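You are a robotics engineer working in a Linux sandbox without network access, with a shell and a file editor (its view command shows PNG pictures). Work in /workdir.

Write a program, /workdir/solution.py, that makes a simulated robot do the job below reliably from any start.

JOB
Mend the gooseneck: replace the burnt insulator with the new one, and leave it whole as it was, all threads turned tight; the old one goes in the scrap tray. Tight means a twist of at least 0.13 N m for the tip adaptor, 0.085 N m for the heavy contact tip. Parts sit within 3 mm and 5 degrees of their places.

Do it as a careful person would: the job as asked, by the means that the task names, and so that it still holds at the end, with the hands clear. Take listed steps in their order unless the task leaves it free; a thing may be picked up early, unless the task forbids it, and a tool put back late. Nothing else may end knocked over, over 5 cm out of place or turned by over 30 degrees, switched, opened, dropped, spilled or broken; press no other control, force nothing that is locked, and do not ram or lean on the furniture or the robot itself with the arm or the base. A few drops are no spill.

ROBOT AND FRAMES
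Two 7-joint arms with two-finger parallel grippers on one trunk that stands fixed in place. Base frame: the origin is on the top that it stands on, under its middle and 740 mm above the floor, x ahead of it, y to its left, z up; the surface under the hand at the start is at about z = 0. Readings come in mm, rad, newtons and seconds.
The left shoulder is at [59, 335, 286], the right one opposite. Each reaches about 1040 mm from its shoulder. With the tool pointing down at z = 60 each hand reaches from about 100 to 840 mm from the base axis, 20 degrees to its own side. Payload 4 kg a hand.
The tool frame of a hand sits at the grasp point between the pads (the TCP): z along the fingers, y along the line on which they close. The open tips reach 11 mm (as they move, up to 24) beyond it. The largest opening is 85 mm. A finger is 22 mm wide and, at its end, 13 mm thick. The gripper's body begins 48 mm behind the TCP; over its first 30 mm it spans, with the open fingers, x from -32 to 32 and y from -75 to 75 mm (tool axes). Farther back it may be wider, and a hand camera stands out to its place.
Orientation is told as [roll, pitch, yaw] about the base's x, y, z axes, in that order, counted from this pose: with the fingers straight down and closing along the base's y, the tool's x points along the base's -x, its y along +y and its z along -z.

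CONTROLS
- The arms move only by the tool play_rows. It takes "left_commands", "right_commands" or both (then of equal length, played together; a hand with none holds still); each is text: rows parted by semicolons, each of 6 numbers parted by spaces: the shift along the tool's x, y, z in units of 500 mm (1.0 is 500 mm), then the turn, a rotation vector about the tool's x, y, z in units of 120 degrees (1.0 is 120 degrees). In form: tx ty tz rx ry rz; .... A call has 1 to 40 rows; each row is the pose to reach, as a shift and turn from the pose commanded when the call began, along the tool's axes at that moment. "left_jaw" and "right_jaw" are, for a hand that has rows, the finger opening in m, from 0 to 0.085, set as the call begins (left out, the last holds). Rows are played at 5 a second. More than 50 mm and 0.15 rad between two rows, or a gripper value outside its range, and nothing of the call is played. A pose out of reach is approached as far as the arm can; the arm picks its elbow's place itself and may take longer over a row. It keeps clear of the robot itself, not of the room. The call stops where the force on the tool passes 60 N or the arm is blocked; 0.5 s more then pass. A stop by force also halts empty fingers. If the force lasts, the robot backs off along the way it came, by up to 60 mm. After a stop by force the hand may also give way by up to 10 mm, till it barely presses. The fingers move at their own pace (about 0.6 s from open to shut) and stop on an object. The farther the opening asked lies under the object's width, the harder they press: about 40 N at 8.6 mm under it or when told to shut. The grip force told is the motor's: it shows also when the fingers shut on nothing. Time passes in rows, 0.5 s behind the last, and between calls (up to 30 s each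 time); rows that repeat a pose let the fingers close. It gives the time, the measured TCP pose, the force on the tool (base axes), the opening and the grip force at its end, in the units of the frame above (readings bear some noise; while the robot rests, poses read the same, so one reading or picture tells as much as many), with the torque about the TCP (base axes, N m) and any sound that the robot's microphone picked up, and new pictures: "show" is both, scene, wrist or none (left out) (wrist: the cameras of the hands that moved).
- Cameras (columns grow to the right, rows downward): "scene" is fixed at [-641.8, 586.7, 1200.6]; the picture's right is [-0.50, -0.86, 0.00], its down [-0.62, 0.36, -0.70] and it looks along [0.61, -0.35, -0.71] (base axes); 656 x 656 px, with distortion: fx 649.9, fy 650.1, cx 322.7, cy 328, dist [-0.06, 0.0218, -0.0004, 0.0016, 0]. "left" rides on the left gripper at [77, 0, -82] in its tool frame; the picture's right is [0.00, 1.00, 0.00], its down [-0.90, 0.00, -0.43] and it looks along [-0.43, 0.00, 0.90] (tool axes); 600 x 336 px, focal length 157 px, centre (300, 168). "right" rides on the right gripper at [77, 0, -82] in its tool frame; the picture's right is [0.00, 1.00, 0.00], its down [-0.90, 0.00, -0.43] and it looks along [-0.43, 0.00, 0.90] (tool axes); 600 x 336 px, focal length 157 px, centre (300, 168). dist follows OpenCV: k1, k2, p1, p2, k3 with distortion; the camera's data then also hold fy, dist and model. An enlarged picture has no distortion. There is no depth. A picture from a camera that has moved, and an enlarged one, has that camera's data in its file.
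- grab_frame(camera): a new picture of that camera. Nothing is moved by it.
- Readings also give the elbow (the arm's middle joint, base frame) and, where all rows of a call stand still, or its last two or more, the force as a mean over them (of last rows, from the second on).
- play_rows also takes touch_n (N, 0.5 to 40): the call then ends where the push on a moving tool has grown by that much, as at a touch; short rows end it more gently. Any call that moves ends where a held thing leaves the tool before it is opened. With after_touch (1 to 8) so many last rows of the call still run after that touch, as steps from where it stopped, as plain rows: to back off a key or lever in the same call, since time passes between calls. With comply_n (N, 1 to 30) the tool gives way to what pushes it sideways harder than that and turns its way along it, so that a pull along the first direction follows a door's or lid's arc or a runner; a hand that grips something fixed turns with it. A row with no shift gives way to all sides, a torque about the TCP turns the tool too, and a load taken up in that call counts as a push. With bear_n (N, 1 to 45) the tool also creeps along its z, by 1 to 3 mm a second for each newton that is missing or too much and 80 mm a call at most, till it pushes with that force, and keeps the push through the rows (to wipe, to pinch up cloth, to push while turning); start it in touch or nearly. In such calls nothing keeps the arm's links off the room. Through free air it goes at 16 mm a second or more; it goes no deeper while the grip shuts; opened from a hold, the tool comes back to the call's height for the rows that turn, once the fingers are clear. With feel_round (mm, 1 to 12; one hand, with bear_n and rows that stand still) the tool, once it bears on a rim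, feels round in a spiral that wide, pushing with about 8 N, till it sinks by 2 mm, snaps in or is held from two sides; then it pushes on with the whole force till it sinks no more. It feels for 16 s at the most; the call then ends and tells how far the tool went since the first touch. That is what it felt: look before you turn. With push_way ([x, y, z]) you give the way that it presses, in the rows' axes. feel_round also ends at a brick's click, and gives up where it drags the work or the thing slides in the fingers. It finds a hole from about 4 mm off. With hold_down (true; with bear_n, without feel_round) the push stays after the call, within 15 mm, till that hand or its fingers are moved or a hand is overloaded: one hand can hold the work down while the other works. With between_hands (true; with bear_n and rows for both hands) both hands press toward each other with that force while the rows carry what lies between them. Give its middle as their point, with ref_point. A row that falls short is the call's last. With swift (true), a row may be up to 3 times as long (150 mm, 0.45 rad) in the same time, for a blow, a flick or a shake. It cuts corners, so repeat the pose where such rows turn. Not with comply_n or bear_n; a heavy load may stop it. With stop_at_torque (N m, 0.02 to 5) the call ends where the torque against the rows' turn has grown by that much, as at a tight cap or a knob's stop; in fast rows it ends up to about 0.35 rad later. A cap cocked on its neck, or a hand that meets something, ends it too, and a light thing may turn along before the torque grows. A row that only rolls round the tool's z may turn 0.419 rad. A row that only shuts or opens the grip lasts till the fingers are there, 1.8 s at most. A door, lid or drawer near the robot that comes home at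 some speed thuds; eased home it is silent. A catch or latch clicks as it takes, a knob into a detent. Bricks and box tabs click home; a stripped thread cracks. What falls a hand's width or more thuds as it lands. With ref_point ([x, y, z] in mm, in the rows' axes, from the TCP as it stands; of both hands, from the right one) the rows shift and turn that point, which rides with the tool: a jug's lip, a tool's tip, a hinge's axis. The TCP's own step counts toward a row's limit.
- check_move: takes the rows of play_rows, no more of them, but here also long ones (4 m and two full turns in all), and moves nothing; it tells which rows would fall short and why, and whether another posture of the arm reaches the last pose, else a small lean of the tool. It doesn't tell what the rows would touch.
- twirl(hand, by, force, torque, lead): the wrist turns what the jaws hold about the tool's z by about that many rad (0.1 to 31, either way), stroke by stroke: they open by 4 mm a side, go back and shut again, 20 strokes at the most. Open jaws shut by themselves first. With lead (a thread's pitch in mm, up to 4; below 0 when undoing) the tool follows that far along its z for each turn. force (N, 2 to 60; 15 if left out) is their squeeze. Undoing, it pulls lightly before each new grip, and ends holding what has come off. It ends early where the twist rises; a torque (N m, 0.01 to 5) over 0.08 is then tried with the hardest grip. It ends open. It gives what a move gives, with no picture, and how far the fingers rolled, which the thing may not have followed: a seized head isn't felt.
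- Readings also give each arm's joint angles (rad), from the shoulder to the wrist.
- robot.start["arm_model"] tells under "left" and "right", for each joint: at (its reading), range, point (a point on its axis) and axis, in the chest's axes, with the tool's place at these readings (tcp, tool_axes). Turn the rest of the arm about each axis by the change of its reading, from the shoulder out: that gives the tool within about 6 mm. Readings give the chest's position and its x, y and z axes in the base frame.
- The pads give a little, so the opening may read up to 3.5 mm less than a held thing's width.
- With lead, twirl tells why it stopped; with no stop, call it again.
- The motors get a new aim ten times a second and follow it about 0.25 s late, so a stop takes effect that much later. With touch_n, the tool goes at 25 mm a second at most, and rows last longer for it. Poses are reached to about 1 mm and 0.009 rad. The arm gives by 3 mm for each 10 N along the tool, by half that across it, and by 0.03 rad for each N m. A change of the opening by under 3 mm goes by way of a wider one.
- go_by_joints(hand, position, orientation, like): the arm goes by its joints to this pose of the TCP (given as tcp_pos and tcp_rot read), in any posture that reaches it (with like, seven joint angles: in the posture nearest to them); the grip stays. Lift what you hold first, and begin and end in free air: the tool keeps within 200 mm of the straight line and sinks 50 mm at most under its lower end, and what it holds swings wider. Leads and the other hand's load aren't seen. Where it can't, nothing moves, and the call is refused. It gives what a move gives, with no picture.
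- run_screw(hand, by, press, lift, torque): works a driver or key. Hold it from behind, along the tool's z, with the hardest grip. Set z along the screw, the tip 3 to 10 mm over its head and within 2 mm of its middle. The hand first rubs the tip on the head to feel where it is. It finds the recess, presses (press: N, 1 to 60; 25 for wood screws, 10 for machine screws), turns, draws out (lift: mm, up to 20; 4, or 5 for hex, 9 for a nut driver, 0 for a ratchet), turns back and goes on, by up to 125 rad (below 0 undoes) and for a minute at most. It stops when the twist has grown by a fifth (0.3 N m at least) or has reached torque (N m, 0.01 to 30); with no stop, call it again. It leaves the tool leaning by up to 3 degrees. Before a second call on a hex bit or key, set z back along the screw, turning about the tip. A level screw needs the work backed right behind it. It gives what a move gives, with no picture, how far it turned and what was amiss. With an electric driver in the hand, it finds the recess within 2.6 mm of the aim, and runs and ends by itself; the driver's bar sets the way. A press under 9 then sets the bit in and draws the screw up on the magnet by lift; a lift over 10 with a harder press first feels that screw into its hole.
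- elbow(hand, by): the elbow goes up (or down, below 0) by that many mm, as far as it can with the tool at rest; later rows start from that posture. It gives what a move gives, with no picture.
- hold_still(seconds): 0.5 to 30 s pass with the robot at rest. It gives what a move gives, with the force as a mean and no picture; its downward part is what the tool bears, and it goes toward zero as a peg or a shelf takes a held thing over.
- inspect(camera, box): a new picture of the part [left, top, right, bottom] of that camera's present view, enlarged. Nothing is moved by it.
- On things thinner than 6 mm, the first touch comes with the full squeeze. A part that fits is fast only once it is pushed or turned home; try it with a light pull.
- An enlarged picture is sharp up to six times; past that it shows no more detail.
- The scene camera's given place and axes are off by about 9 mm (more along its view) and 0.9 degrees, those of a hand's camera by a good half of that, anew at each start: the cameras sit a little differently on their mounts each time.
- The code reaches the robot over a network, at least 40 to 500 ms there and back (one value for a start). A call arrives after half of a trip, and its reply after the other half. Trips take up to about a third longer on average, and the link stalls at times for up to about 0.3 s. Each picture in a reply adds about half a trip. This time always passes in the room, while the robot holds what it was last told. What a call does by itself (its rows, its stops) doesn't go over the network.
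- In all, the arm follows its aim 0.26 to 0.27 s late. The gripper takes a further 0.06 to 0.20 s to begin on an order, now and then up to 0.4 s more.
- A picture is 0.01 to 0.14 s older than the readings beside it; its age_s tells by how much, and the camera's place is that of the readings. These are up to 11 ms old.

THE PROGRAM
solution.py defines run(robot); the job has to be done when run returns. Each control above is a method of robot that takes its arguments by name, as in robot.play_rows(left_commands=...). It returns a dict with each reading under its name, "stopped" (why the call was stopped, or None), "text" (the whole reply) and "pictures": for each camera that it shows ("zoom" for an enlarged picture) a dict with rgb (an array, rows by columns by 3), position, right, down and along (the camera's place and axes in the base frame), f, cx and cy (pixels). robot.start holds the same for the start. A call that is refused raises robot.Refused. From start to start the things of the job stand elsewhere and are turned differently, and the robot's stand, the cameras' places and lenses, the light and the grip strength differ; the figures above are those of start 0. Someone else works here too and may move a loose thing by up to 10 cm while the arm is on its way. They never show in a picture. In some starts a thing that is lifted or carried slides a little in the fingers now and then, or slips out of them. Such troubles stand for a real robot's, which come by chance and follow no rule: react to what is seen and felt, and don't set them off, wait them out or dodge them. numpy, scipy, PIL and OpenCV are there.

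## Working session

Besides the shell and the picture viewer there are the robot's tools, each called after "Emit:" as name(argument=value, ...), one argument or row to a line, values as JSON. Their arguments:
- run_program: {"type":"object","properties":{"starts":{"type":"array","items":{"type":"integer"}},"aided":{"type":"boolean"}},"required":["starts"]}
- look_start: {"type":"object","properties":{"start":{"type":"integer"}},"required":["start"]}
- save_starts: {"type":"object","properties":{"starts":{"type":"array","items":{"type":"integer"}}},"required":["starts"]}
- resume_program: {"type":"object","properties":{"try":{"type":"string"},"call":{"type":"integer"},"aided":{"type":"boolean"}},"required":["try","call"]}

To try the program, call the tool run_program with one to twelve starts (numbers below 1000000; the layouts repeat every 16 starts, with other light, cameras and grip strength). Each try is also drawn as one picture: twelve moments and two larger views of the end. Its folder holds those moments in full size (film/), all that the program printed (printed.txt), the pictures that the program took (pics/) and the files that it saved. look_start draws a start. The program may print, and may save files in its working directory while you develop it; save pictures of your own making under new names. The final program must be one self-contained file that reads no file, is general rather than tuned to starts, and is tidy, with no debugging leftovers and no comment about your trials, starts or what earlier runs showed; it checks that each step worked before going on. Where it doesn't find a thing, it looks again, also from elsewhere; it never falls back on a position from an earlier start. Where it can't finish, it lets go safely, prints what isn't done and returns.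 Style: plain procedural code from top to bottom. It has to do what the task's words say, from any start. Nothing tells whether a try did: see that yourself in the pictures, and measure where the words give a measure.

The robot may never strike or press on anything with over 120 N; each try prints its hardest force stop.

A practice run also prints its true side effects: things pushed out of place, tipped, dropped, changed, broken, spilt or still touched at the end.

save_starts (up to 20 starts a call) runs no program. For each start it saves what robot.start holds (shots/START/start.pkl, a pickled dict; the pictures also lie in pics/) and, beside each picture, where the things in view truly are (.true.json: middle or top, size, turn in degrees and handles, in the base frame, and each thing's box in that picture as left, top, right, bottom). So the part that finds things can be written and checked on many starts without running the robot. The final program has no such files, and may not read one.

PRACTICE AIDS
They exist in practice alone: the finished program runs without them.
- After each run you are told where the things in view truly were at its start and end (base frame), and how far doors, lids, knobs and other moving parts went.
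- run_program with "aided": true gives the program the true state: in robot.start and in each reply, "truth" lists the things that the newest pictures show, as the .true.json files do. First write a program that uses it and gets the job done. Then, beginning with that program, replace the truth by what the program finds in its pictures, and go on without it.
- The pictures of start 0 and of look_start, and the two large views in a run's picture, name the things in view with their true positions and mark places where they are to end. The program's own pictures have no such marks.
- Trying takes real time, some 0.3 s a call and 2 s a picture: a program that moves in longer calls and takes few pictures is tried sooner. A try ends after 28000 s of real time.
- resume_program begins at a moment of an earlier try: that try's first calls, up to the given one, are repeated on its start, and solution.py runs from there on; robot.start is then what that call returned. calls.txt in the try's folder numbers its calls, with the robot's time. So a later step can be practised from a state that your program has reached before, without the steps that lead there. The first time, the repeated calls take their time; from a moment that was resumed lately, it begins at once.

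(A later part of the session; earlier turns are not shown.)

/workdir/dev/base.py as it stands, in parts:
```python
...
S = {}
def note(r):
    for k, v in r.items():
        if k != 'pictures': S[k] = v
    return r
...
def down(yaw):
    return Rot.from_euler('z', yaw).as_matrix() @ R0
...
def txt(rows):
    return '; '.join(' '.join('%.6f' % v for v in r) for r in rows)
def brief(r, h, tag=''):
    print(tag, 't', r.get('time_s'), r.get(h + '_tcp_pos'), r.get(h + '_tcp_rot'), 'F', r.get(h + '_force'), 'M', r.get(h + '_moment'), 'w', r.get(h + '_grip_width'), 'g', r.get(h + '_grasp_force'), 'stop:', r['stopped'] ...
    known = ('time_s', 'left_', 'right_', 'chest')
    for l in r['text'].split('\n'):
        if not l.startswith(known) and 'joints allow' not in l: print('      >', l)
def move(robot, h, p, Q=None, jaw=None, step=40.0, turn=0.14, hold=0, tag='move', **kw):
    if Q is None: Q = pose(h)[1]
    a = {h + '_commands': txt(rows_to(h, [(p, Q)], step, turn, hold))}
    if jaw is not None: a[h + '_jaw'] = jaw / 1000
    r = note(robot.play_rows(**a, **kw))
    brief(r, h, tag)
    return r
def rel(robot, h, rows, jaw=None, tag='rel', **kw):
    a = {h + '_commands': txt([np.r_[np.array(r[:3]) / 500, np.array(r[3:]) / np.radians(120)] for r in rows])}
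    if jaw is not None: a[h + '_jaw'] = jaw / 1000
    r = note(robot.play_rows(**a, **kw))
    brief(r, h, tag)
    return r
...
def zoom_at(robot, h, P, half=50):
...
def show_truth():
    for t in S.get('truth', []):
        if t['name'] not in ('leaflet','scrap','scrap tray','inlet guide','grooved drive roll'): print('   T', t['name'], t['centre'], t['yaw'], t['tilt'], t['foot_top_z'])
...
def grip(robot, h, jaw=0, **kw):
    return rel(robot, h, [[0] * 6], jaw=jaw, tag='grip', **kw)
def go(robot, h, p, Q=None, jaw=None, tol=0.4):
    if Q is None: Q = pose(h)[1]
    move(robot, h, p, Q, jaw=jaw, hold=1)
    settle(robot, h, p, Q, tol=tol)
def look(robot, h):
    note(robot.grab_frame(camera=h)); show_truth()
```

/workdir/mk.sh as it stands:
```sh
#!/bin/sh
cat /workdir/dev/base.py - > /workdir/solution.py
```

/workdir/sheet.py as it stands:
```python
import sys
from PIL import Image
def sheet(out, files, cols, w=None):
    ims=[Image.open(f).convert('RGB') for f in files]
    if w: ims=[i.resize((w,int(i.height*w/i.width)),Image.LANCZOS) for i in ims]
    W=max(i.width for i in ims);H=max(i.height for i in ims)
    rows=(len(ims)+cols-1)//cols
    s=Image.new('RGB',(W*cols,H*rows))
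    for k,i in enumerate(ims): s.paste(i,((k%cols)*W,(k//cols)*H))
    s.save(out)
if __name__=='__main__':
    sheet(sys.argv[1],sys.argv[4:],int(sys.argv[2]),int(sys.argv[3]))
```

Emit:
run_program(
  starts=[14],
  aided=true,
)

```text
start 14: the program ran to its end; ended at 62 s after 48 calls; force stops 0; side effects: none; picture: runs/006_start14/film.png
truly, at the start (base frame, mm): insulator middle [313.0, -461.0, 8.0], turned -149.0 degrees; heavy contact tip middle [203.0, -285.0, 182.0], turned -45.0 degrees; push-on nozzle middle [203.0, -285.0, 165.0], turned -45.0 degrees; scrap top [433.0, -331.0, 4.0], turned -64.0 degrees; leaflet middle [361.0, 58.0, 133.0], turned -33.0 degrees; grooved drive roll middle [493.0, -221.0, 10.0], turned -51.0 degrees; inlet guide middle [337.0, -547.0, 20.0], turned -47.0 degrees
truly, at the end (base frame, mm): insulator middle [313.0, -461.0, 8.0], turned -149.0 degrees; gas diffuser middle [203.0, -285.0, 162.0], turned -45.0 degrees; spatter guard middle [221.0, -150.0, 7.0], turned -45.0 degrees; tip adaptor middle [203.0, -285.0, 150.0], turned -45.0 degrees; heavy contact tip middle [203.0, -285.0, 182.0], turned -45.0 degrees; push-on nozzle middle [281.0, -200.0, 40.0], turned -45.0 degrees; burnt insulator middle [203.0, -285.0, 133.0], turned -45.0 degrees; scrap top [433.0, -331.0, 4.0], turned -64.0 degrees; scrap tray middle [433.0, -331.0, 13.0], turned -64.0 degrees; inlet guide middle [337.0, -547.0, 20.0], turned -47.0 degrees; grooved drive roll middle [493.0, -221.0, 10.0], turned -51.0 degrees; leaflet middle [361.0, 58.0, 133.0], turned -33.0 degrees
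8 [203.1, -284.9, 197.0] [0.004, -0.002, -0.78] F [0.3, 0.0, 0.3] M [0.02, 0.01, 0.02] w 35.8 g 0.0 stop: None
grip t 40.7 [203.2, -284.6, 196.8] [-0.001, 0.004, -0.782] F [-0.3, -0.6, 0.2] M [-0.01, 0.02, 0.02] w 20.3 g 28.5 stop: None
move t 43.2 [201.9, -285.0, 245.6] [-0.001, 0.004, -0.782] F [0.7, 0.1, -0.2] M [-0.01, 0.0, 0.0] w 20.3 g 27.7 stop: None
move t 45.1 [217.1, -149.7, 244.0] [-0.002, -0.004, -0.771] F [0.6, 0.0, 0.5] M [0.01, 0.04, 0.04] w 20.3 g 28.0 stop: None
move t 47.1 [222.9, -150.3, 37.8] [0.005, -0.003, -0.782] F [0.8, -0.8, -0.5] M [0.04, 0.04, -0.04] w 20.3 g 28.1 stop: None
move t 50.0 [220.7, -149.6, 25.9] [-0.003, 0.0, -0.782] F [0.2, 0.8, 1.3] M [-0.01, 0.0, -0.04] w 20.3 g 28.0 stop: stopped in row 10 (left hand): the force on the tool changed by as much as was asked; the commanded pose now lies on the row's line, as far along as the tool got
      > stopped in row 10 (left hand): the force on the tool changed by as much as was asked; the commanded pose now lies on the row's line, as far along as the tool got
grip t 51.3 [220.9, -149.6, 25.8] [-0.003, 0.0, -0.782] F [0.2, 0.7, 0.5] M [0.01, 0.0, -0.04] w 36.5 g 0.1 stop: None
move t 52.5 [201.1, -130.6, 60.6] [0.005, -0.002, -0.782] F [0.0, -0.4, -0.1] M [0.01, 0.01, -0.02] w 85.2 g 0.1 stop: None
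move t 54.7 [219.3, -150.6, 250.0] [-0.005, 0.005, -0.782] F [0.0, 0.1, 0.3] M [0.06, -0.05, 0.02] w 85.2 g 0.0 stop: None
move t 56.5 [203.9, -283.1, 237.2] [0.003, 0.002, -0.78] F [-0.3, -0.3, 0.4] M [0.01, -0.03, -0.03] w 36.2 g 0.0 stop: None
  settle t 57.5 [203.9, -285.9, 240.6] [0.003, 0.002, -0.78] F [-1.0, -0.5, 0.0] M [0.01, 0.01, 0.02] w 36.2 g 0.1 stop: None
  settle t 58.4 [203.1, -285.3, 240.4] [-0.004, -0.005, -0.78] F [-1.3, 0.1, -1.2] M [0.04, -0.01, 0.01] w 36.2 g 0.0 stop: None
  settle t 59.5 [202.3, -285.5, 239.6] [0.004, 0.002, -0.78] F [-0.2, -0.6, -0.1] M [0.04, 0.02, -0.03] w 36.2 g 0.0 stop: None
  settle t 60.6 [202.5, -285.0, 240.8] [-0.007, -0.007, -0.78] F [1.0, 1.0, 0.2] M [-0.02, -0.02, 0.04] w 36.2 g 0.1 stop: None
   T insulator [313.0, -461.0, 8.0] -149.0 0 [0.0, 16.0]
   T gas diffuser [203.0, -285.0, 162.0] -45.0 0 [153.0, 171.0]
   T spatter guard [221.0, -150.0, 7.0] -45.0 0 [0.0, 14.0]
   T tip adaptor [203.0, -285.0, 150.0] -45.0 0 [130.0, 170.0]
   T heavy contact tip [203.0, -285.0, 182.0] -45.0 0 [162.0, 203.0]
   T push-on nozzle [281.0, -200.0, 40.0] -45.0 0 [0.0, 80.0]
   T burnt insulator [203.0, -285.0, 133.0] -45.0 0 [125.0, 141.0]
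```

```bash
cd /workdir; grep -v "   T \|  > stopped" runs/006_start14/printed.txt | cut -c1-150 | head -30; python3 sheet.py pics/a.png 3 0 $(ls runs/006_start14/pics/*zoom.png); tail -3 runs/006_start14/calls.txt
```

```text
move t 2.1 [349.1, -149.8, 339.5] [0.0, 0.0, -0.778] F [0.2, 0.7, 1.0] M [-0.07, 0.07, 0.01] w 85.2 g 0.0 stop: None
move t 4.3 [205.0, -286.0, 249.4] [0.002, 0.0, -0.78] F [0.0, 0.5, 0.7] M [0.01, -0.01, -0.01] w 44.9 g 0.1 stop: None
  settle t 5.2 [202.8, -284.5, 250.5] [0.0, 0.0, -0.78] F [-0.7, -0.1, 0.6] M [-0.03, -0.01, 0.0] w 44.9 g 0.0 stop: None
  settle t 6.2 [202.9, -284.5, 250.0] [0.002, 0.0, -0.78] F [-0.4, 0.3, -1.0] M [-0.03, -0.01, -0.02] w 44.9 g 0.0 stop: None
  settle t 7.2 [202.1, -285.3, 250.2] [0.002, 0.0, -0.78] F [-0.1, 0.3, 0.1] M [0.02, 0.02, -0.01] w 44.9 g 0.0 stop: None
  settle t 8.2 [202.9, -284.7, 250.2] [0.002, 0.0, -0.78] F [-1.0, -0.5, 0.1] M [0.03, 0.0, 0.0] w 44.9 g 0.2 stop: None
move t 9.6 [203.6, -285.2, 190.2] [-0.007, 0.002, -0.78] F [-0.1, 0.1, 0.9] M [-0.01, 0.0, -0.02] w 44.9 g 0.0 stop: None
  settle t 10.5 [203.1, -284.3, 190.2] [0.002, 0.0, -0.78] F [0.3, 0.6, 0.1] M [-0.02, 0.0, -0.05] w 44.9 g 0.1 stop: None
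  settle t 11.5 [202.0, -285.1, 189.2] [0.002, 0.0, -0.78] F [-0.2, 0.9, 0.0] M [-0.02, -0.01, -0.01] w 44.9 g 0.0 stop: None
  settle t 12.5 [203.5, -285.4, 190.4] [0.0, 0.0, -0.78] F [1.3, 0.0, 0.6] M [0.01, 0.02, -0.02] w 44.9 g 0.1 stop: None
  settle t 13.4 [202.8, -284.4, 190.2] [0.002, 0.0, -0.78] F [0.4, 0.1, -0.4] M [0.0, -0.01, 0.01] w 44.9 g 0.1 stop: None
grip t 15.1 [202.6, -284.8, 190.5] [0.0, 0.0, -0.78] F [-0.4, -0.5, -0.1] M [0.01, -0.04, -0.02] w 28.1 g 47.7 stop: None
move t 18.3 [202.6, -284.6, 278.9] [0.002, 0.0, -0.78] F [-0.2, -0.3, -1.1] M [-0.03, 0.02, 0.03] w 28.1 g 48.4 stop: None
      > heard: pop
move t 19.8 [278.5, -201.8, 279.9] [-0.002, -0.002, -0.779] F [0.0, 0.5, -1.2] M [-0.01, 0.01, -0.04] w 28.1 g 47.8 stop: None
move t 21.6 [280.0, -198.5, 80.3] [-0.002, -0.004, -0.779] F [-0.6, 0.2, -0.7] M [0.0, -0.03, 0.0] w 28.1 g 47.9 stop: None
move t 24.4 [280.9, -199.9, 65.4] [-0.002, -0.001, -0.78] F [0.5, 0.1, 0.6] M [0.05, 0.01, 0.01] w 28.1 g 47.8 stop: stopped in row 10 (left hand): th
grip t 25.6 [280.9, -200.0, 65.4] [-0.002, -0.002, -0.778] F [-0.3, -0.1, -0.2] M [-0.03, 0.01, -0.01] w 45.2 g 0.0 stop: None
move t 27.5 [283.2, -201.1, 258.7] [-0.002, 0.005, -0.787] F [-0.7, 0.3, 0.2] M [0.03, 0.02, -0.02] w 45.2 g 0.0 stop: None
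move t 29.2 [201.6, -286.0, 239.7] [0.004, -0.002, -0.78] F [-0.3, -0.7, 0.1] M [0.0, -0.02, 0.01] w 35.8 g 0.1 stop: None
  settle t 30.2 [203.6, -284.5, 241.0] [0.002, -0.002, -0.78] F [0.2, -0.1, 0.1] M [-0.03, 0.01, 0.03] w 35.8 g 0.0 stop: None
  settle t 31.2 [202.3, -285.0, 239.3] [-0.007, -0.002, -0.78] F [-0.2, -0.6, 0.1] M [0.02, 0.03, -0.01] w 35.8 g 0.0 stop: None
  settle t 32.2 [203.1, -284.5, 241.0] [0.004, 0.007, -0.78] F [0.6, -0.6, -0.1] M [-0.02, 0.01, 0.0] w 35.8 g 0.1 stop: None
  settle t 33.2 [202.4, -284.9, 239.2] [0.003, -0.002, -0.78] F [-0.6, 0.6, -0.2] M [0.01, 0.0, -0.01] w 35.8 g 0.0 stop: None
move t 34.9 [203.2, -284.8, 196.8] [-0.005, 0.0, -0.78] F [0.7, 0.4, 0.3] M [0.0, -0.02, 0.0] w 35.8 g 0.1 stop: None
  settle t 35.9 [203.2, -284.6, 197.1] [0.003, -0.001, -0.78] F [-0.2, 0.0, -0.3] M [0.01, 0.0, 0.0] w 35.8 g 0.0 stop: None
  settle t 36.8 [203.5, -285.6, 198.0] [-0.005, 0.0, -0.78] F [-0.6, -0.6, 0.3] M [0.01, -0.02, 0.0] w 35.8 g 0.0 stop: None
  settle t 37.8 [202.4, -285.3, 197.1] [0.004, -0.002, -0.78] F [0.0, -1.3, -0.1] M [0.01, 0.01, 0.02] w 35.8 g 0.1 stop: None
  settle t 38.8 [203.1, -284.9, 197.0] [0.004, -0.002, -0.78] F [0.3, 0.0, 0.3] M [0.02, 0.01, 0.02] w 35.8 g 0.0 stop: None
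grip t 40.7 [203.2, -284.6, 196.8] [-0.001, 0.004, -0.782] F [-0.3, -0.6, 0.2] M [-0.01, 0.02, 0.02] w 20.3 g 28.5 stop: None
46 60.8 s inspect
47 61.2 s inspect
48 61.7 s grab_frame
```

View /workdir/pics/a.png

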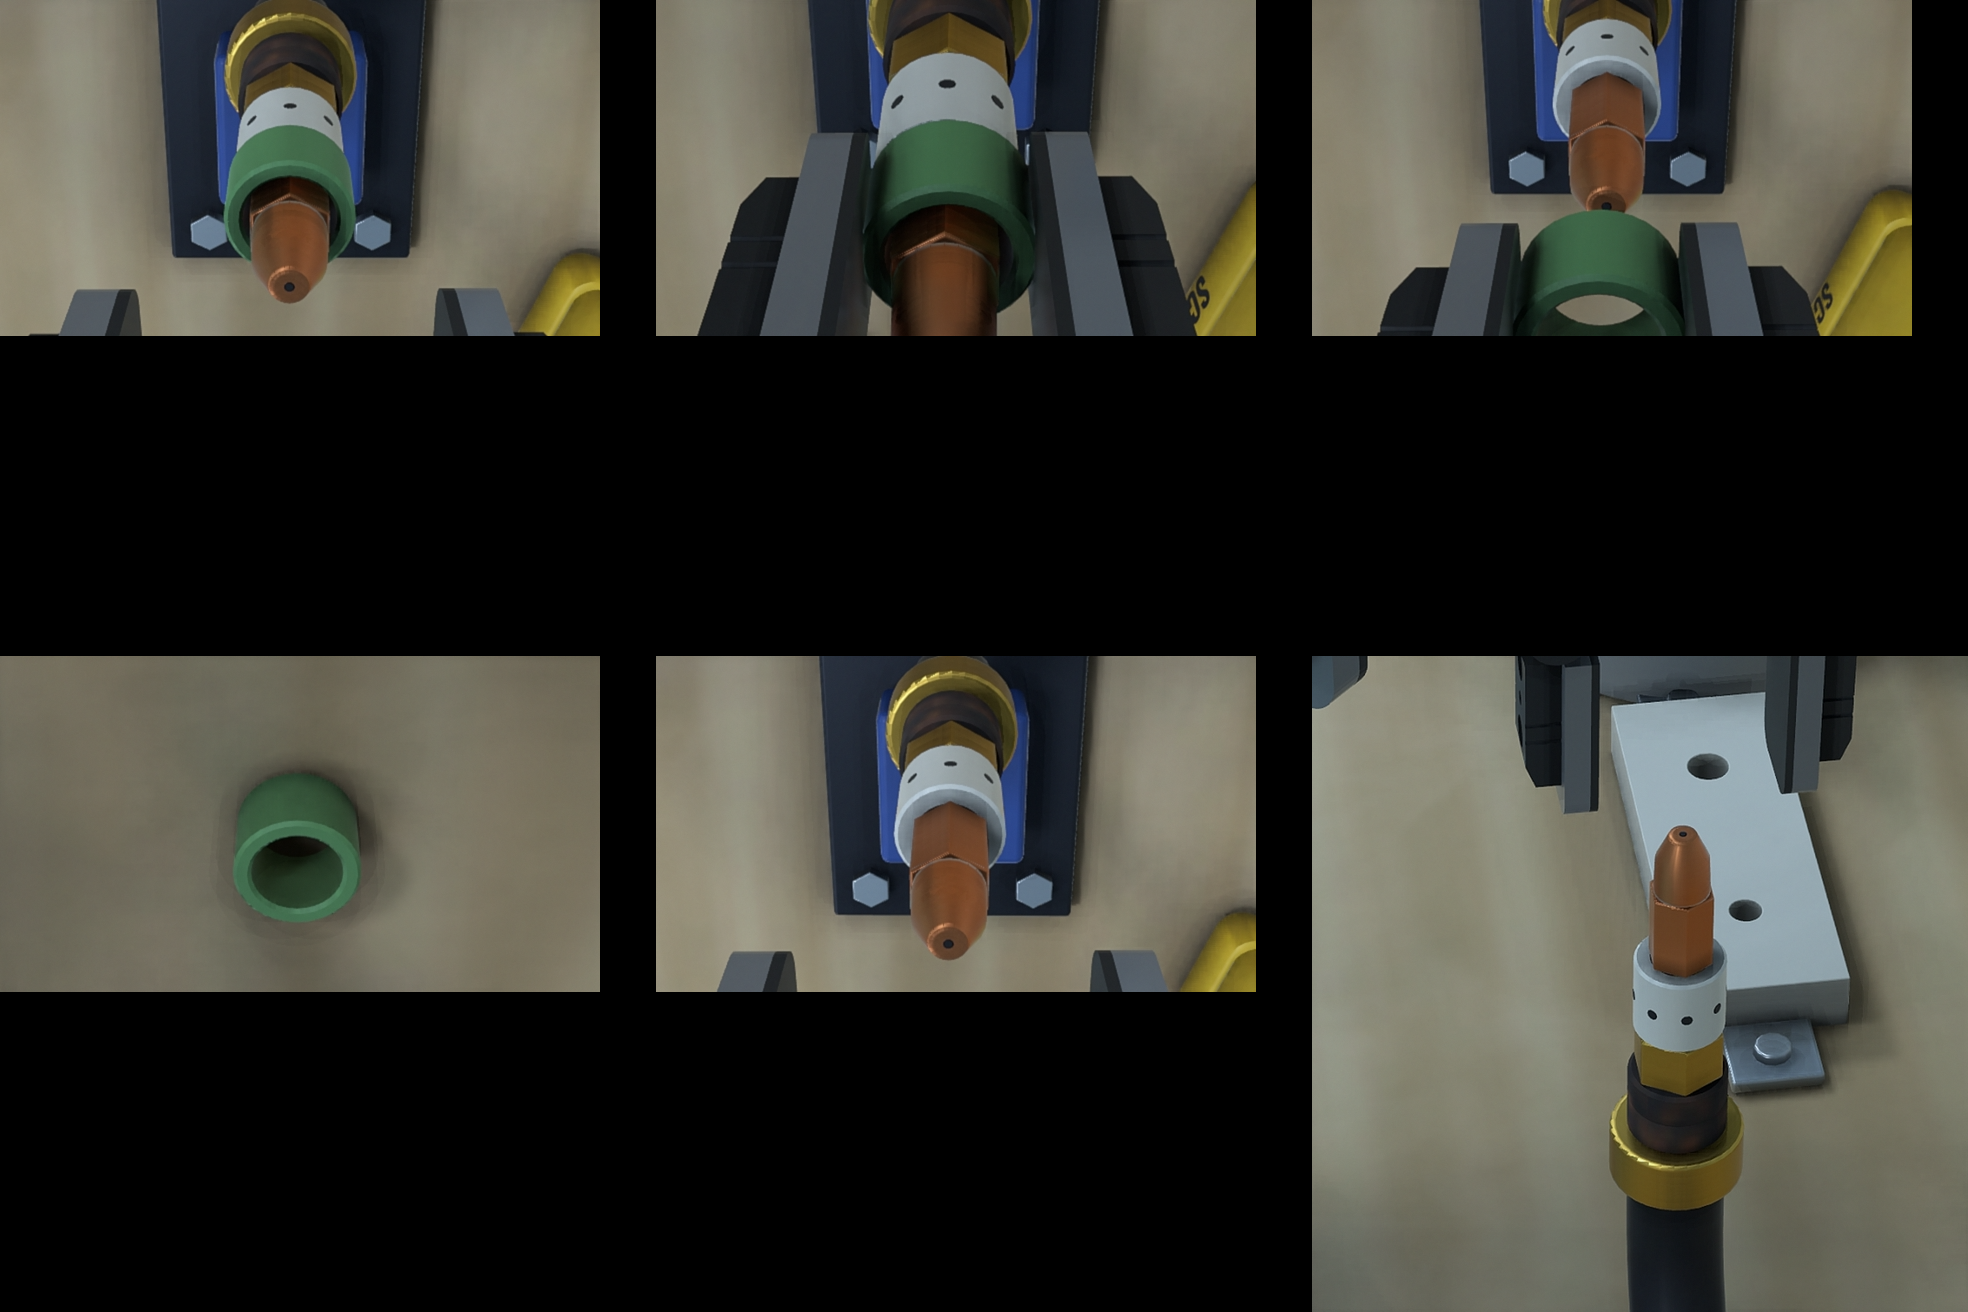

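```bash
cd /workdir; ./mk.sh <<'E'
def run(robot):
    note(robot.start)
    h='left'
    Q=down(-0.785)
    X,Y=203,-285
    move(robot,h,[X,Y,198],Q,jaw=24,step=15,hold=1)
    grip(robot,h,0)
    r=note(robot.hold_still(seconds=1)); brief(r,h,'hold')
    for i in range(3):
        rel(robot,h,[[0,0,0,0,0,-0.05]]*4)
    look(robot,h)
    for i in range(6):
        r=note(robot.twirl(hand=h,by=-3.14,lead=-1.0,force=20)); brief(r,h,'twirl')
        print(S['left_joint angles'])
        look(robot,h)
    zoom_at(robot,'scene',[X,Y,165],50)
E
```

```text
(no output)
```

Emit:
resume_program(
  try="006_start14",
  call=45,
  aided=true,
)

```text
start 14: the program crashed; ended at 391 s after 19 calls; force stops 0; side effects: tr tip is still touched; picture: runs/007_start14/film.png
truly, at the start (base frame, mm): insulator middle [313.0, -461.0, 8.0], turned -149.0 degrees; heavy contact tip middle [203.0, -285.0, 182.0], turned -45.0 degrees; push-on nozzle middle [203.0, -285.0, 165.0], turned -45.0 degrees; scrap top [433.0, -331.0, 4.0], turned -64.0 degrees; leaflet middle [361.0, 58.0, 133.0], turned -33.0 degrees; grooved drive roll middle [493.0, -221.0, 10.0], turned -51.0 degrees; inlet guide middle [337.0, -547.0, 20.0], turned -47.0 degrees
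truly, at the end (base frame, mm): insulator middle [313.0, -461.0, 8.0], turned -149.0 degrees; gas diffuser middle [203.0, -285.0, 162.0], turned -44.0 degrees; spatter guard middle [221.0, -150.0, 7.0], turned -45.0 degrees; tip adaptor middle [203.0, -285.0, 150.0], turned -45.0 degrees; heavy contact tip middle [203.0, -285.0, 190.0], turned -37.0 degrees; push-on nozzle middle [282.0, -200.0, 40.0], turned -45.0 degrees; burnt insulator middle [203.0, -285.0, 133.0], turned -45.0 degrees; scrap top [433.0, -331.0, 4.0], turned -64.0 degrees; scrap tray middle [433.0, -331.0, 13.0], turned -64.0 degrees; inlet guide middle [337.0, -547.0, 20.0], turned -47.0 degrees; grooved drive roll middle [493.0, -221.0, 10.0], turned -51.0 degrees; leaflet middle [361.0, 58.0, 133.0], turned -33.0 degrees
32, -0.576, 0.833, 0.452, 1.475, 2.227]
   T insulator [313.0, -461.0, 8.0] -149.0 0 [0.0, 16.0]
   T gas diffuser [203.0, -285.0, 162.0] -45.0 0 [153.0, 171.0]
   T spatter guard [221.0, -150.0, 7.0] -45.0 0 [0.0, 14.0]
   T tip adaptor [203.0, -285.0, 150.0] -45.0 0 [130.0, 170.0]
   T heavy contact tip [203.0, -285.0, 184.0] -37.0 0 [164.0, 205.0]
   T push-on nozzle [282.0, -200.0, 40.0] -45.0 0 [0.0, 80.0]
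   T burnt insulator [203.0, -285.0, 133.0] -45.0 0 [125.0, 141.0]
twirl t 337.8 [203.3, -285.2, 203.1] [-0.003, 0.003, -0.637] F [-0.1, 0.0, 0.0] M [-0.03, -0.02, 0.01] w 18.8 g 0.1 stop: None
      > fingers rolled: -3.142
      > strokes: 6
[1.14, 0.93, -0.578, 0.834, 0.45, 1.473, 2.222]
   T insulator [313.0, -461.0, 8.0] -149.0 0 [0.0, 16.0]
   T gas diffuser [203.0, -285.0, 162.0] -44.0 0 [153.0, 171.0]
   T spatter guard [221.0, -150.0, 7.0] -45.0 0 [0.0, 14.0]
   T tip adaptor [203.0, -285.0, 150.0] -45.0 0 [130.0, 170.0]
   T heavy contact tip [203.0, -285.0, 185.0] 144.0 0 [164.0, 205.0]
   T push-on nozzle [282.0, -200.0, 40.0] -45.0 0 [0.0, 80.0]
   T burnt insulator [203.0, -285.0, 133.0] -45.0 0 [125.0, 141.0]
twirl t 390.1 [203.4, -285.2, 208.8] [-0.005, 0.003, -0.639] F [-0.1, -0.6, -0.9] M [-0.02, -0.01, -0.01] w 11.8 g 48.0 stop: it has come off its thread and is still held
      > fingers rolled: -3.142
      > strokes: 6
      > stopped: it has come off its thread and is still held
[1.138, 0.927, -0.579, 0.826, 0.449, 1.485, 2.227]
   T insulator [313.0, -461.0, 8.0] -149.0 0 [0.0, 16.0]
   T gas diffuser [203.0, -285.0, 162.0] -44.0 0 [153.0, 171.0]
   T spatter guard [221.0, -150.0, 7.0] -45.0 0 [0.0, 14.0]
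   T tip adaptor [203.0, -285.0, 150.0] -45.0 0 [130.0, 170.0]
   T heavy contact tip [203.0, -285.0, 190.0] -37.0 0 [170.0, 211.0]
   T push-on nozzle [282.0, -200.0, 40.0] -45.0 0 [0.0, 80.0]
   T burnt insulator [203.0, -285.0, 133.0] -45.0 0 [125.0, 141.0]
Traceback (most recent call last):
  File "solution.py", line 102, in run
    zoom_at(robot,'scene',[X,Y,165],50)
    ~~~~~~~^^^^^^^^^^^^^^^^^^^^^^^^^^^^
  File "solution.py", line 57, in zoom_at
    c = cam_of(h) if h != 'scene' else robot.start['pictures']['scene']
                                       ~~~~~~~~~~~~~~~~~~~~~~~^^^^^^^^^
KeyError: 'scene'
```

```bash
cd /workdir; grep -v "   T [^h]\|  > stopped" runs/007_start14/printed.txt | cut -c1-150 | head -50; tail -20 runs/007_start14/calls.txt | tr '\n' ';'
```

```text
move t 60.8 [202.9, -283.4, 197.9] [0.003, -0.002, -0.784] F [0.5, 0.6, 0.2] M [-0.01, -0.01, -0.04] w 24.7 g 0.1 stop: None
grip t 62.0 [202.5, -284.5, 198.4] [0.002, -0.002, -0.784] F [-1.3, -1.8, -0.9] M [-0.02, -0.02, 0.0] w 12.2 g 47.7 stop: None
hold t 63.8 [202.5, -284.5, 198.4] [0.002, -0.002, -0.784] F [-1.7, -2.4, -0.1] M [-0.01, 0.01, 0.02] w 12.2 g 48.1 stop: None
rel t 65.3 [202.5, -284.5, 198.4] [0.0, -0.001, -0.738] F [-1.4, -2.9, -0.1] M [0.01, -0.02, 0.02] w 12.2 g 47.2 stop: None
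rel t 66.9 [202.5, -284.5, 198.4] [-0.002, -0.002, -0.689] F [-1.6, -2.6, -0.5] M [0.01, -0.02, 0.02] w 12.2 g 47.6 stop: None
rel t 68.5 [202.4, -284.6, 198.4] [-0.002, -0.002, -0.635] F [-1.8, -2.5, 0.2] M [0.0, -0.01, -0.07] w 12.2 g 48.3 stop: None
   T heavy contact tip [203.0, -285.0, 182.0] -37.0 0 [162.0, 203.0]
twirl t 122.4 [202.5, -284.8, 199.3] [0.0, -0.007, -0.633] F [0.3, 0.2, -0.3] M [0.0, 0.01, 0.05] w 18.8 g 0.1 stop: None
      > fingers rolled: -3.142
      > strokes: 6
[1.145, 0.922, -0.557, 0.859, 0.443, 1.449, 2.215]
   T heavy contact tip [203.0, -285.0, 183.0] 143.0 0 [162.0, 203.0]
twirl t 176.4 [202.4, -284.9, 199.9] [0.007, -0.011, -0.637] F [0.9, 0.5, -0.6] M [0.02, 0.05, 0.03] w 18.8 g 0.0 stop: None
      > fingers rolled: -3.142
      > strokes: 6
[1.148, 0.925, -0.562, 0.852, 0.456, 1.457, 2.213]
   T heavy contact tip [203.0, -285.0, 183.0] -37.0 0 [163.0, 204.0]
twirl t 230.2 [202.4, -284.9, 200.6] [0.007, 0.0, -0.637] F [0.4, -1.1, 0.4] M [0.0, -0.02, 0.0] w 18.8 g 0.1 stop: None
      > fingers rolled: -3.142
      > strokes: 6
[1.148, 0.932, -0.567, 0.834, 0.454, 1.475, 2.218]
   T heavy contact tip [203.0, -285.0, 184.0] 143.0 0 [163.0, 204.0]
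twirl t 284.4 [203.2, -285.4, 202.4] [0.0, 0.003, -0.642] F [-0.2, 0.3, 0.2] M [-0.02, 0.01, 0.02] w 18.8 g 0.0 stop: None
      > fingers rolled: -3.142
      > strokes: 6
[1.14, 0.932, -0.576, 0.833, 0.452, 1.475, 2.227]
   T heavy contact tip [203.0, -285.0, 184.0] -37.0 0 [164.0, 205.0]
twirl t 337.8 [203.3, -285.2, 203.1] [-0.003, 0.003, -0.637] F [-0.1, 0.0, 0.0] M [-0.03, -0.02, 0.01] w 18.8 g 0.1 stop: None
      > fingers rolled: -3.142
      > strokes: 6
[1.14, 0.93, -0.578, 0.834, 0.45, 1.473, 2.222]
   T heavy contact tip [203.0, -285.0, 185.0] 144.0 0 [164.0, 205.0]
twirl t 390.1 [203.4, -285.2, 208.8] [-0.005, 0.003, -0.639] F [-0.1, -0.6, -0.9] M [-0.02, -0.01, -0.01] w 11.8 g 48.0 stop: it has come off its thre
      > fingers rolled: -3.142
      > strokes: 6
[1.138, 0.927, -0.579, 0.826, 0.449, 1.485, 2.227]
   T heavy contact tip [203.0, -285.0, 190.0] -37.0 0 [170.0, 211.0]
Traceback (most recent call last):
  File "solution.py", line 102, in run
    zoom_at(robot,'scene',[X,Y,165],50)
    ~~~~~~~^^^^^^^^^^^^^^^^^^^^^^^^^^^^
  File "solution.py", line 57, in zoom_at
    c = cam_of(h) if h != 'scene' else robot.start['pictures']['scene']
                                       ~~~~~~~~~~~~~~~~~~~~~~~^^^^^^^^^
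KeyError: 'scene'
45 59.2 s play_rows;46 60.8 s play_rows;47 62.0 s play_rows;48 63.8 s hold_still;49 65.3 s play_rows;50 66.9 s play_rows;51 68.5 s play_rows;52 68.7 s grab_frame;53 122.4 s twirl;54 122.7 s grab_frame;55 176.4 s twirl;56 176.6 s grab_frame;57 230.2 s twirl;58 230.5 s grab_frame;59 284.4 s twirl;60 284.6 s grab_frame;61 337.8 s twirl;62 338.1 s grab_frame;63 390.1 s twirl;64 390.4 s grab_frame;
```

```bash
cd /workdir; python3 - <<'E'
s=open('dev/base.py').read()
s=s.replace("else robot.start['pictures']['scene']","else robot.grab_frame(camera='scene')['pictures']['scene']")
s=s.replace("def look(robot, h):\n    note(robot.grab_frame(camera=h)); show_truth()","""def look(robot, h, *names):
    note(robot.grab_frame(camera=h))
    print('   T', '; '.join('%s %s %s %s' % (t['name'].split()[-1], t['centre'], t['yaw'], t['tilt']) for t in S.get('truth', []) if any(n in t['name'] for n in names or ('tip','diff','guard','nozzle','insul'))))""")
open('dev/base.py','w').write(s)
E
./mk.sh <<'E'
def run(robot):
    note(robot.start)
    h='left'
    Q=down(-0.785-0.524)
    X,Y=203,-285
    move(robot,h,[X,Y,225],Q,jaw=32,step=15,hold=1)
    go(robot,h,[X,Y,167],Q,tol=0.8)
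    grip(robot,h,0)
    zoom_at(robot,h,[X,Y,160])
    r=note(robot.hold_still(seconds=1)); brief(r,h,'hold')
    for i in range(6):
        rel(robot,h,[[0,0,0,0,0,-0.04]]*6)
        look(robot,h,'tip','diff')
    for i in range(4):
        rel(robot,h,[[0,0,-0.03,0,0,-0.2]]*4)
        look(robot,h,'tip','diff')
    zoom_at(robot,'scene',[X,Y,165],50)
E
```

```text
(no output)
```

Emit:
resume_program(
  try="006_start14",
  call=45,
  aided=true,
)

```text
start 14: the program ran to its end; ended at 94 s after 31 calls; force stops 0; side effects: tr adaptor is still touched; tr diffuser is still touched; picture: runs/008_start14/film.png
truly, at the start (base frame, mm): insulator middle [313.0, -461.0, 8.0], turned -149.0 degrees; heavy contact tip middle [203.0, -285.0, 182.0], turned -45.0 degrees; push-on nozzle middle [203.0, -285.0, 165.0], turned -45.0 degrees; scrap top [433.0, -331.0, 4.0], turned -64.0 degrees; leaflet middle [361.0, 58.0, 133.0], turned -33.0 degrees; grooved drive roll middle [493.0, -221.0, 10.0], turned -51.0 degrees; inlet guide middle [337.0, -547.0, 20.0], turned -47.0 degrees
truly, at the end (base frame, mm): insulator middle [313.0, -461.0, 8.0], turned -149.0 degrees; gas diffuser middle [203.0, -285.0, 162.0], turned 14.0 degrees; spatter guard middle [221.0, -150.0, 7.0], turned -45.0 degrees; tip adaptor middle [203.0, -285.0, 150.0], turned 14.0 degrees; heavy contact tip middle [203.0, -285.0, 182.0], turned 14.0 degrees; push-on nozzle middle [282.0, -200.0, 40.0], turned -45.0 degrees; burnt insulator middle [203.0, -285.0, 133.0], turned -45.0 degrees; scrap top [433.0, -331.0, 4.0], turned -64.0 degrees; scrap tray middle [433.0, -331.0, 13.0], turned -64.0 degrees; inlet guide middle [337.0, -547.0, 20.0], turned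 -47.0 degrees; grooved drive roll middle [493.0, -221.0, 10.0], turned -51.0 degrees; leaflet middle [361.0, 58.0, 133.0], turned -33.0 degrees
8] [0.0, 0.0, -1.307] F [0.8, -0.2, 0.6] M [-0.03, 0.05, -0.01] w 19.5 g 48.0 stop: None
rel t 72.6 [202.6, -284.6, 166.9] [0.0, 0.0, -1.267] F [0.5, -0.8, -0.2] M [0.04, 0.03, -0.02] w 19.5 g 48.0 stop: None
   T diffuser [203.0, -285.0, 162.0] -43.0 0; adaptor [203.0, -285.0, 150.0] -43.0 0; tip [203.0, -285.0, 182.0] -43.0 0
rel t 75.0 [202.6, -284.6, 166.9] [0.0, 0.0, -1.234] F [-1.2, 2.3, 0.4] M [0.02, 0.04, -0.03] w 19.5 g 47.5 stop: None
   T diffuser [203.0, -285.0, 162.0] -41.0 0; adaptor [203.0, -285.0, 150.0] -41.0 0; tip [203.0, -285.0, 182.0] -41.0 0
rel t 77.5 [202.6, -284.6, 166.9] [0.0, 0.002, -1.189] F [-2.3, 0.7, -2.5] M [-0.05, -0.02, -0.03] w 19.5 g 48.0 stop: None
   T diffuser [203.0, -285.0, 162.0] -38.0 0; adaptor [203.0, -285.0, 150.0] -38.0 0; tip [203.0, -285.0, 182.0] -38.0 0
rel t 79.8 [202.6, -284.7, 166.9] [0.0, 0.002, -1.15] F [-1.7, 1.7, -1.5] M [-0.04, 0.01, 0.0] w 19.5 g 47.8 stop: None
   T diffuser [203.0, -285.0, 162.0] -36.0 0; adaptor [203.0, -285.0, 150.0] -36.0 0; tip [203.0, -285.0, 182.0] -36.0 0
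rel t 82.2 [202.6, -284.7, 166.9] [0.0, 0.003, -1.105] F [-1.3, 1.8, -1.8] M [-0.06, 0.01, -0.01] w 19.5 g 47.6 stop: None
   T diffuser [203.0, -285.0, 162.0] -33.0 0; adaptor [203.0, -285.0, 150.0] -33.0 0; tip [203.0, -285.0, 182.0] -33.0 0
rel t 84.6 [202.6, -284.7, 166.9] [0.0, 0.004, -1.07] F [-3.0, 1.2, -0.9] M [0.0, 0.0, -0.01] w 19.5 g 47.9 stop: None
   T diffuser [203.0, -285.0, 162.0] -31.0 0; adaptor [203.0, -285.0, 150.0] -31.0 0; tip [203.0, -285.0, 182.0] -31.0 0
rel t 86.5 [202.5, -284.8, 166.9] [0.0, 0.003, -0.873] F [-2.7, 1.0, -1.9] M [-0.03, -0.02, 0.01] w 19.5 g 47.3 stop: None
   T diffuser [203.0, -285.0, 162.0] -20.0 0; adaptor [203.0, -285.0, 150.0] -20.0 0; tip [203.0, -285.0, 182.0] -20.0 0
rel t 88.5 [202.4, -284.8, 167.0] [0.0, 0.006, -0.668] F [-3.0, 2.3, -0.6] M [-0.03, -0.01, -0.01] w 19.5 g 48.0 stop: None
   T diffuser [203.0, -285.0, 162.0] -8.0 0; adaptor [203.0, -285.0, 150.0] -8.0 0; tip [203.0, -285.0, 182.0] -8.0 0
rel t 90.5 [202.4, -284.9, 167.0] [0.0, 0.006, -0.471] F [-3.2, 0.7, -0.9] M [0.04, 0.0, 0.0] w 19.5 g 47.7 stop: None
   T diffuser [203.0, -285.0, 162.0] 3.0 0; adaptor [203.0, -285.0, 150.0] 3.0 0; tip [203.0, -285.0, 182.0] 3.0 0
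rel t 92.5 [202.4, -285.0, 167.0] [0.0, 0.005, -0.274] F [-3.4, -0.2, -0.1] M [0.0, -0.01, 0.01] w 19.5 g 48.4 stop: None
   T diffuser [203.0, -285.0, 162.0] 14.0 0; adaptor [203.0, -285.0, 150.0] 14.0 0; tip [203.0, -285.0, 182.0] 14.0 0
```

```bash
cd /workdir; cut -c1-170 runs/008_start14/printed.txt
```

```text
move t 61.0 [202.6, -283.3, 225.4] [0.003, 0.001, -1.307] F [0.5, 0.6, 0.2] M [-0.01, -0.01, -0.04] w 32.7 g 0.1 stop: None
move t 62.4 [201.8, -284.0, 167.1] [0.003, 0.002, -1.306] F [-0.2, 0.0, -0.1] M [-0.01, -0.01, 0.0] w 32.7 g 0.1 stop: None
  settle t 63.4 [202.7, -285.4, 167.1] [-0.005, -0.002, -1.314] F [0.6, 0.2, 0.1] M [0.02, 0.02, 0.03] w 32.7 g 0.0 stop: None
  settle t 64.5 [203.9, -285.5, 166.1] [0.0, 0.0, -1.309] F [-0.3, 0.0, 0.0] M [0.03, -0.05, -0.02] w 32.7 g 0.0 stop: None
  settle t 65.5 [203.1, -286.0, 167.9] [0.0, -0.002, -1.309] F [0.5, -0.3, -0.4] M [-0.02, 0.01, 0.01] w 32.7 g 0.2 stop: None
  settle t 66.6 [203.2, -284.3, 167.3] [0.0, -0.002, -1.307] F [-1.1, 0.3, 0.6] M [-0.02, 0.02, 0.0] w 32.7 g 0.0 stop: None
grip t 67.8 [202.6, -284.6, 166.8] [0.0, 0.0, -1.307] F [-1.0, -0.3, 0.1] M [-0.02, -0.03, 0.02] w 19.5 g 47.7 stop: None
hold t 69.9 [202.6, -284.6, 166.8] [0.0, 0.0, -1.307] F [0.8, -0.2, 0.6] M [-0.03, 0.05, -0.01] w 19.5 g 48.0 stop: None
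rel t 72.6 [202.6, -284.6, 166.9] [0.0, 0.0, -1.267] F [0.5, -0.8, -0.2] M [0.04, 0.03, -0.02] w 19.5 g 48.0 stop: None
   T diffuser [203.0, -285.0, 162.0] -43.0 0; adaptor [203.0, -285.0, 150.0] -43.0 0; tip [203.0, -285.0, 182.0] -43.0 0
rel t 75.0 [202.6, -284.6, 166.9] [0.0, 0.0, -1.234] F [-1.2, 2.3, 0.4] M [0.02, 0.04, -0.03] w 19.5 g 47.5 stop: None
   T diffuser [203.0, -285.0, 162.0] -41.0 0; adaptor [203.0, -285.0, 150.0] -41.0 0; tip [203.0, -285.0, 182.0] -41.0 0
rel t 77.5 [202.6, -284.6, 166.9] [0.0, 0.002, -1.189] F [-2.3, 0.7, -2.5] M [-0.05, -0.02, -0.03] w 19.5 g 48.0 stop: None
   T diffuser [203.0, -285.0, 162.0] -38.0 0; adaptor [203.0, -285.0, 150.0] -38.0 0; tip [203.0, -285.0, 182.0] -38.0 0
rel t 79.8 [202.6, -284.7, 166.9] [0.0, 0.002, -1.15] F [-1.7, 1.7, -1.5] M [-0.04, 0.01, 0.0] w 19.5 g 47.8 stop: None
   T diffuser [203.0, -285.0, 162.0] -36.0 0; adaptor [203.0, -285.0, 150.0] -36.0 0; tip [203.0, -285.0, 182.0] -36.0 0
rel t 82.2 [202.6, -284.7, 166.9] [0.0, 0.003, -1.105] F [-1.3, 1.8, -1.8] M [-0.06, 0.01, -0.01] w 19.5 g 47.6 stop: None
   T diffuser [203.0, -285.0, 162.0] -33.0 0; adaptor [203.0, -285.0, 150.0] -33.0 0; tip [203.0, -285.0, 182.0] -33.0 0
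rel t 84.6 [202.6, -284.7, 166.9] [0.0, 0.004, -1.07] F [-3.0, 1.2, -0.9] M [0.0, 0.0, -0.01] w 19.5 g 47.9 stop: None
   T diffuser [203.0, -285.0, 162.0] -31.0 0; adaptor [203.0, -285.0, 150.0] -31.0 0; tip [203.0, -285.0, 182.0] -31.0 0
rel t 86.5 [202.5, -284.8, 166.9] [0.0, 0.003, -0.873] F [-2.7, 1.0, -1.9] M [-0.03, -0.02, 0.01] w 19.5 g 47.3 stop: None
   T diffuser [203.0, -285.0, 162.0] -20.0 0; adaptor [203.0, -285.0, 150.0] -20.0 0; tip [203.0, -285.0, 182.0] -20.0 0
rel t 88.5 [202.4, -284.8, 167.0] [0.0, 0.006, -0.668] F [-3.0, 2.3, -0.6] M [-0.03, -0.01, -0.01] w 19.5 g 48.0 stop: None
   T diffuser [203.0, -285.0, 162.0] -8.0 0; adaptor [203.0, -285.0, 150.0] -8.0 0; tip [203.0, -285.0, 182.0] -8.0 0
rel t 90.5 [202.4, -284.9, 167.0] [0.0, 0.006, -0.471] F [-3.2, 0.7, -0.9] M [0.04, 0.0, 0.0] w 19.5 g 47.7 stop: None
   T diffuser [203.0, -285.0, 162.0] 3.0 0; adaptor [203.0, -285.0, 150.0] 3.0 0; tip [203.0, -285.0, 182.0] 3.0 0
rel t 92.5 [202.4, -285.0, 167.0] [0.0, 0.005, -0.274] F [-3.4, -0.2, -0.1] M [0.0, -0.01, 0.01] w 19.5 g 48.4 stop: None
   T diffuser [203.0, -285.0, 162.0] 14.0 0; adaptor [203.0, -285.0, 150.0] 14.0 0; tip [203.0, -285.0, 182.0] 14.0 0
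```

```bash
cd /workdir; ./mk.sh <<'E'
def mz(robot,h,t=2):
    r=note(robot.hold_still(seconds=t))
    return r[h+'_moment'][2]
def q(robot,h,rows,**kw):
    a = {h + '_commands': txt([np.r_[np.array(r[:3]) / 500, np.array(r[3:]) / np.radians(120)] for r in rows])}
    r=note(robot.play_rows(**a,**kw))
    if 'heard' in r['text'] or r['stopped']: print([l for l in r['text'].split('\n') if 'heard' in l], r['stopped'])
    return r
def run(robot):
    note(robot.start)
    h='left'
    X,Y=203,-285
    Q=down(-0.785+0.524)
    move(robot,h,[X,Y,225],Q,jaw=32,step=15,hold=1)
    go(robot,h,[X,Y,167],Q,tol=0.8)
    print('zero',[mz(robot,h) for i in range(4)])
    grip(robot,h,0)
    print('gripped',[mz(robot,h) for i in range(2)])
    for i in range(22):
        r=q(robot,h,[[0,0,0,0,0,0.04]]*10)
        print(i,S['left_tcp_rot'][2],S['left_moment'],S['left_force'],S['left_grip_width'],S['left_tcp_pos'][2])
        if i%4==3: look(robot,h,'tip','diff')
E
```

```text
(no output)
```

Emit:
resume_program(
  try="006_start14",
  call=45,
  aided=true,
)

```text
start 14: the program ran to its end; ended at 149 s after 40 calls; force stops 0; side effects: tr adaptor is still touched; tr diffuser is still touched; picture: runs/009_start14/film.png
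truly, at the start (base frame, mm): insulator middle [313.0, -461.0, 8.0], turned -149.0 degrees; heavy contact tip middle [203.0, -285.0, 182.0], turned -45.0 degrees; push-on nozzle middle [203.0, -285.0, 165.0], turned -45.0 degrees; scrap top [433.0, -331.0, 4.0], turned -64.0 degrees; leaflet middle [361.0, 58.0, 133.0], turned -33.0 degrees; grooved drive roll middle [493.0, -221.0, 10.0], turned -51.0 degrees; inlet guide middle [337.0, -547.0, 20.0], turned -47.0 degrees
truly, at the end (base frame, mm): insulator middle [313.0, -461.0, 8.0], turned -149.0 degrees; gas diffuser middle [203.0, -285.0, 162.0], turned -77.0 degrees; spatter guard middle [221.0, -150.0, 7.0], turned -45.0 degrees; tip adaptor middle [203.0, -285.0, 150.0], turned -61.0 degrees; heavy contact tip middle [203.0, -285.0, 182.0], turned -71.0 degrees; push-on nozzle middle [282.0, -200.0, 40.0], turned -45.0 degrees; burnt insulator middle [203.0, -285.0, 133.0], turned -45.0 degrees; scrap top [433.0, -331.0, 4.0], turned -64.0 degrees; scrap tray middle [433.0, -331.0, 13.0], turned -64.0 degrees; inlet guide middle [337.0, -547.0, 20.0], turned -47.0 degrees; grooved drive roll middle [493.0, -221.0, 10.0], turned -51.0 degrees; leaflet middle [361.0, 58.0, 133.0], turned -33.0 degrees
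g 0.0 stop: None
      > left hand out of reach, approached as far as the arm can: row 1 (row 1: the arm would meet the other arm; short by 5.0 mm and 0.0 rad)
  settle t 66.0 [202.7, -284.0, 172.1] [-0.002, 0.0, -0.262] F [0.1, 0.5, -0.3] M [-0.02, -0.02, 0.01] w 32.7 g 0.0 stop: None
      > left hand out of reach, approached as far as the arm can: row 1 (row 1: the arm would meet the other arm; short by 5.0 mm and 0.0 rad)
zero [0.01, -0.01, 0.02, 0.03]
grip t 78.4 [202.3, -284.8, 172.2] [-0.005, -0.002, -0.262] F [1.0, -1.9, 0.4] M [-0.07, 0.0, -0.03] w 19.4 g 47.8 stop: None
gripped [-0.05, -0.03]
0 -0.299 [-0.16, -0.05, 0.04] [1.4, -1.2, -0.6] 19.4 172.2
1 -0.34 [-0.01, -0.04, 0.06] [-0.3, 0.4, 0.3] 19.4 172.2
2 -0.381 [-0.02, -0.03, 0.07] [-1.1, -2.6, -1.9] 19.4 172.2
3 -0.416 [0.01, -0.06, 0.05] [-0.4, -0.1, -3.1] 19.4 172.2
   T diffuser [203.0, -285.0, 162.0] -54.0 0; adaptor [203.0, -285.0, 150.0] -54.0 0; tip [203.0, -285.0, 182.0] -54.0 0
4 -0.456 [0.02, -0.04, 0.06] [-0.6, -0.1, -3.2] 19.4 172.3
5 -0.499 [0.04, 0.0, 0.08] [-1.6, -2.5, 0.0] 19.4 172.3
6 -0.537 [0.02, -0.02, 0.04] [-1.5, -3.3, -1.8] 19.4 172.4
7 -0.574 [-0.02, 0.09, 0.09] [0.7, -1.6, -0.1] 19.4 172.1
   T diffuser [203.0, -285.0, 162.0] -56.0 0; adaptor [203.0, -285.0, 150.0] -56.0 0; tip [203.0, -285.0, 182.0] -56.0 0
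8 -0.616 [0.02, -0.07, 0.05] [0.7, -3.1, -0.8] 19.5 172.2
9 -0.662 [-0.08, -0.08, -0.02] [0.6, -3.8, -0.3] 19.5 172.2
10 -0.698 [-0.04, 0.03, 0.03] [-1.3, -1.8, -1.0] 19.0 172.3
11 -0.738 [-0.06, -0.05, 0.02] [-0.7, -2.3, 0.4] 19.0 172.3
   T diffuser [203.0, -285.0, 162.0] -57.0 0; adaptor [203.0, -285.0, 150.0] -56.0 0; tip [203.0, -285.0, 182.0] -56.0 0
12 -0.782 [-0.04, 0.0, 0.0] [-0.7, -2.4, -0.4] 18.3 172.4
13 -0.819 [-0.06, 0.02, -0.01] [-1.3, -3.3, -1.5] 18.3 172.4
14 -0.862 [-0.07, -0.01, 0.0] [-1.4, -2.9, 0.0] 18.3 172.4
15 -0.899 [0.02, 0.0, 0.02] [-1.3, -2.7, -0.6] 18.3 172.4
   T diffuser [203.0, -285.0, 162.0] -64.0 0; adaptor [203.0, -285.0, 150.0] -56.0 0; tip [203.0, -285.0, 182.0] -61.0 0
16 -0.942 [0.02, 0.01, 0.0] [-1.8, -3.2, -0.3] 18.3 172.4
17 -0.981 [0.0, 0.02, -0.02] [-1.0, -2.8, -0.5] 18.3 172.4
18 -1.019 [0.03, -0.02, 0.01] [0.2, 0.1, 0.2] 18.3 172.4
19 -1.056 [0.0, 0.02, 0.03] [-1.1, -1.7, -0.7] 18.3 172.4
   T diffuser [203.0, -285.0, 162.0] -73.0 0; adaptor [203.0, -285.0, 150.0] -58.0 0; tip [203.0, -285.0, 182.0] -68.0 0
20 -1.1 [0.01, 0.01, 0.09] [-1.9, -1.7, 1.7] 18.3 172.4
21 -1.136 [0.0, 0.0, 0.11] [-0.4, 0.1, -0.3] 18.3 172.4
```

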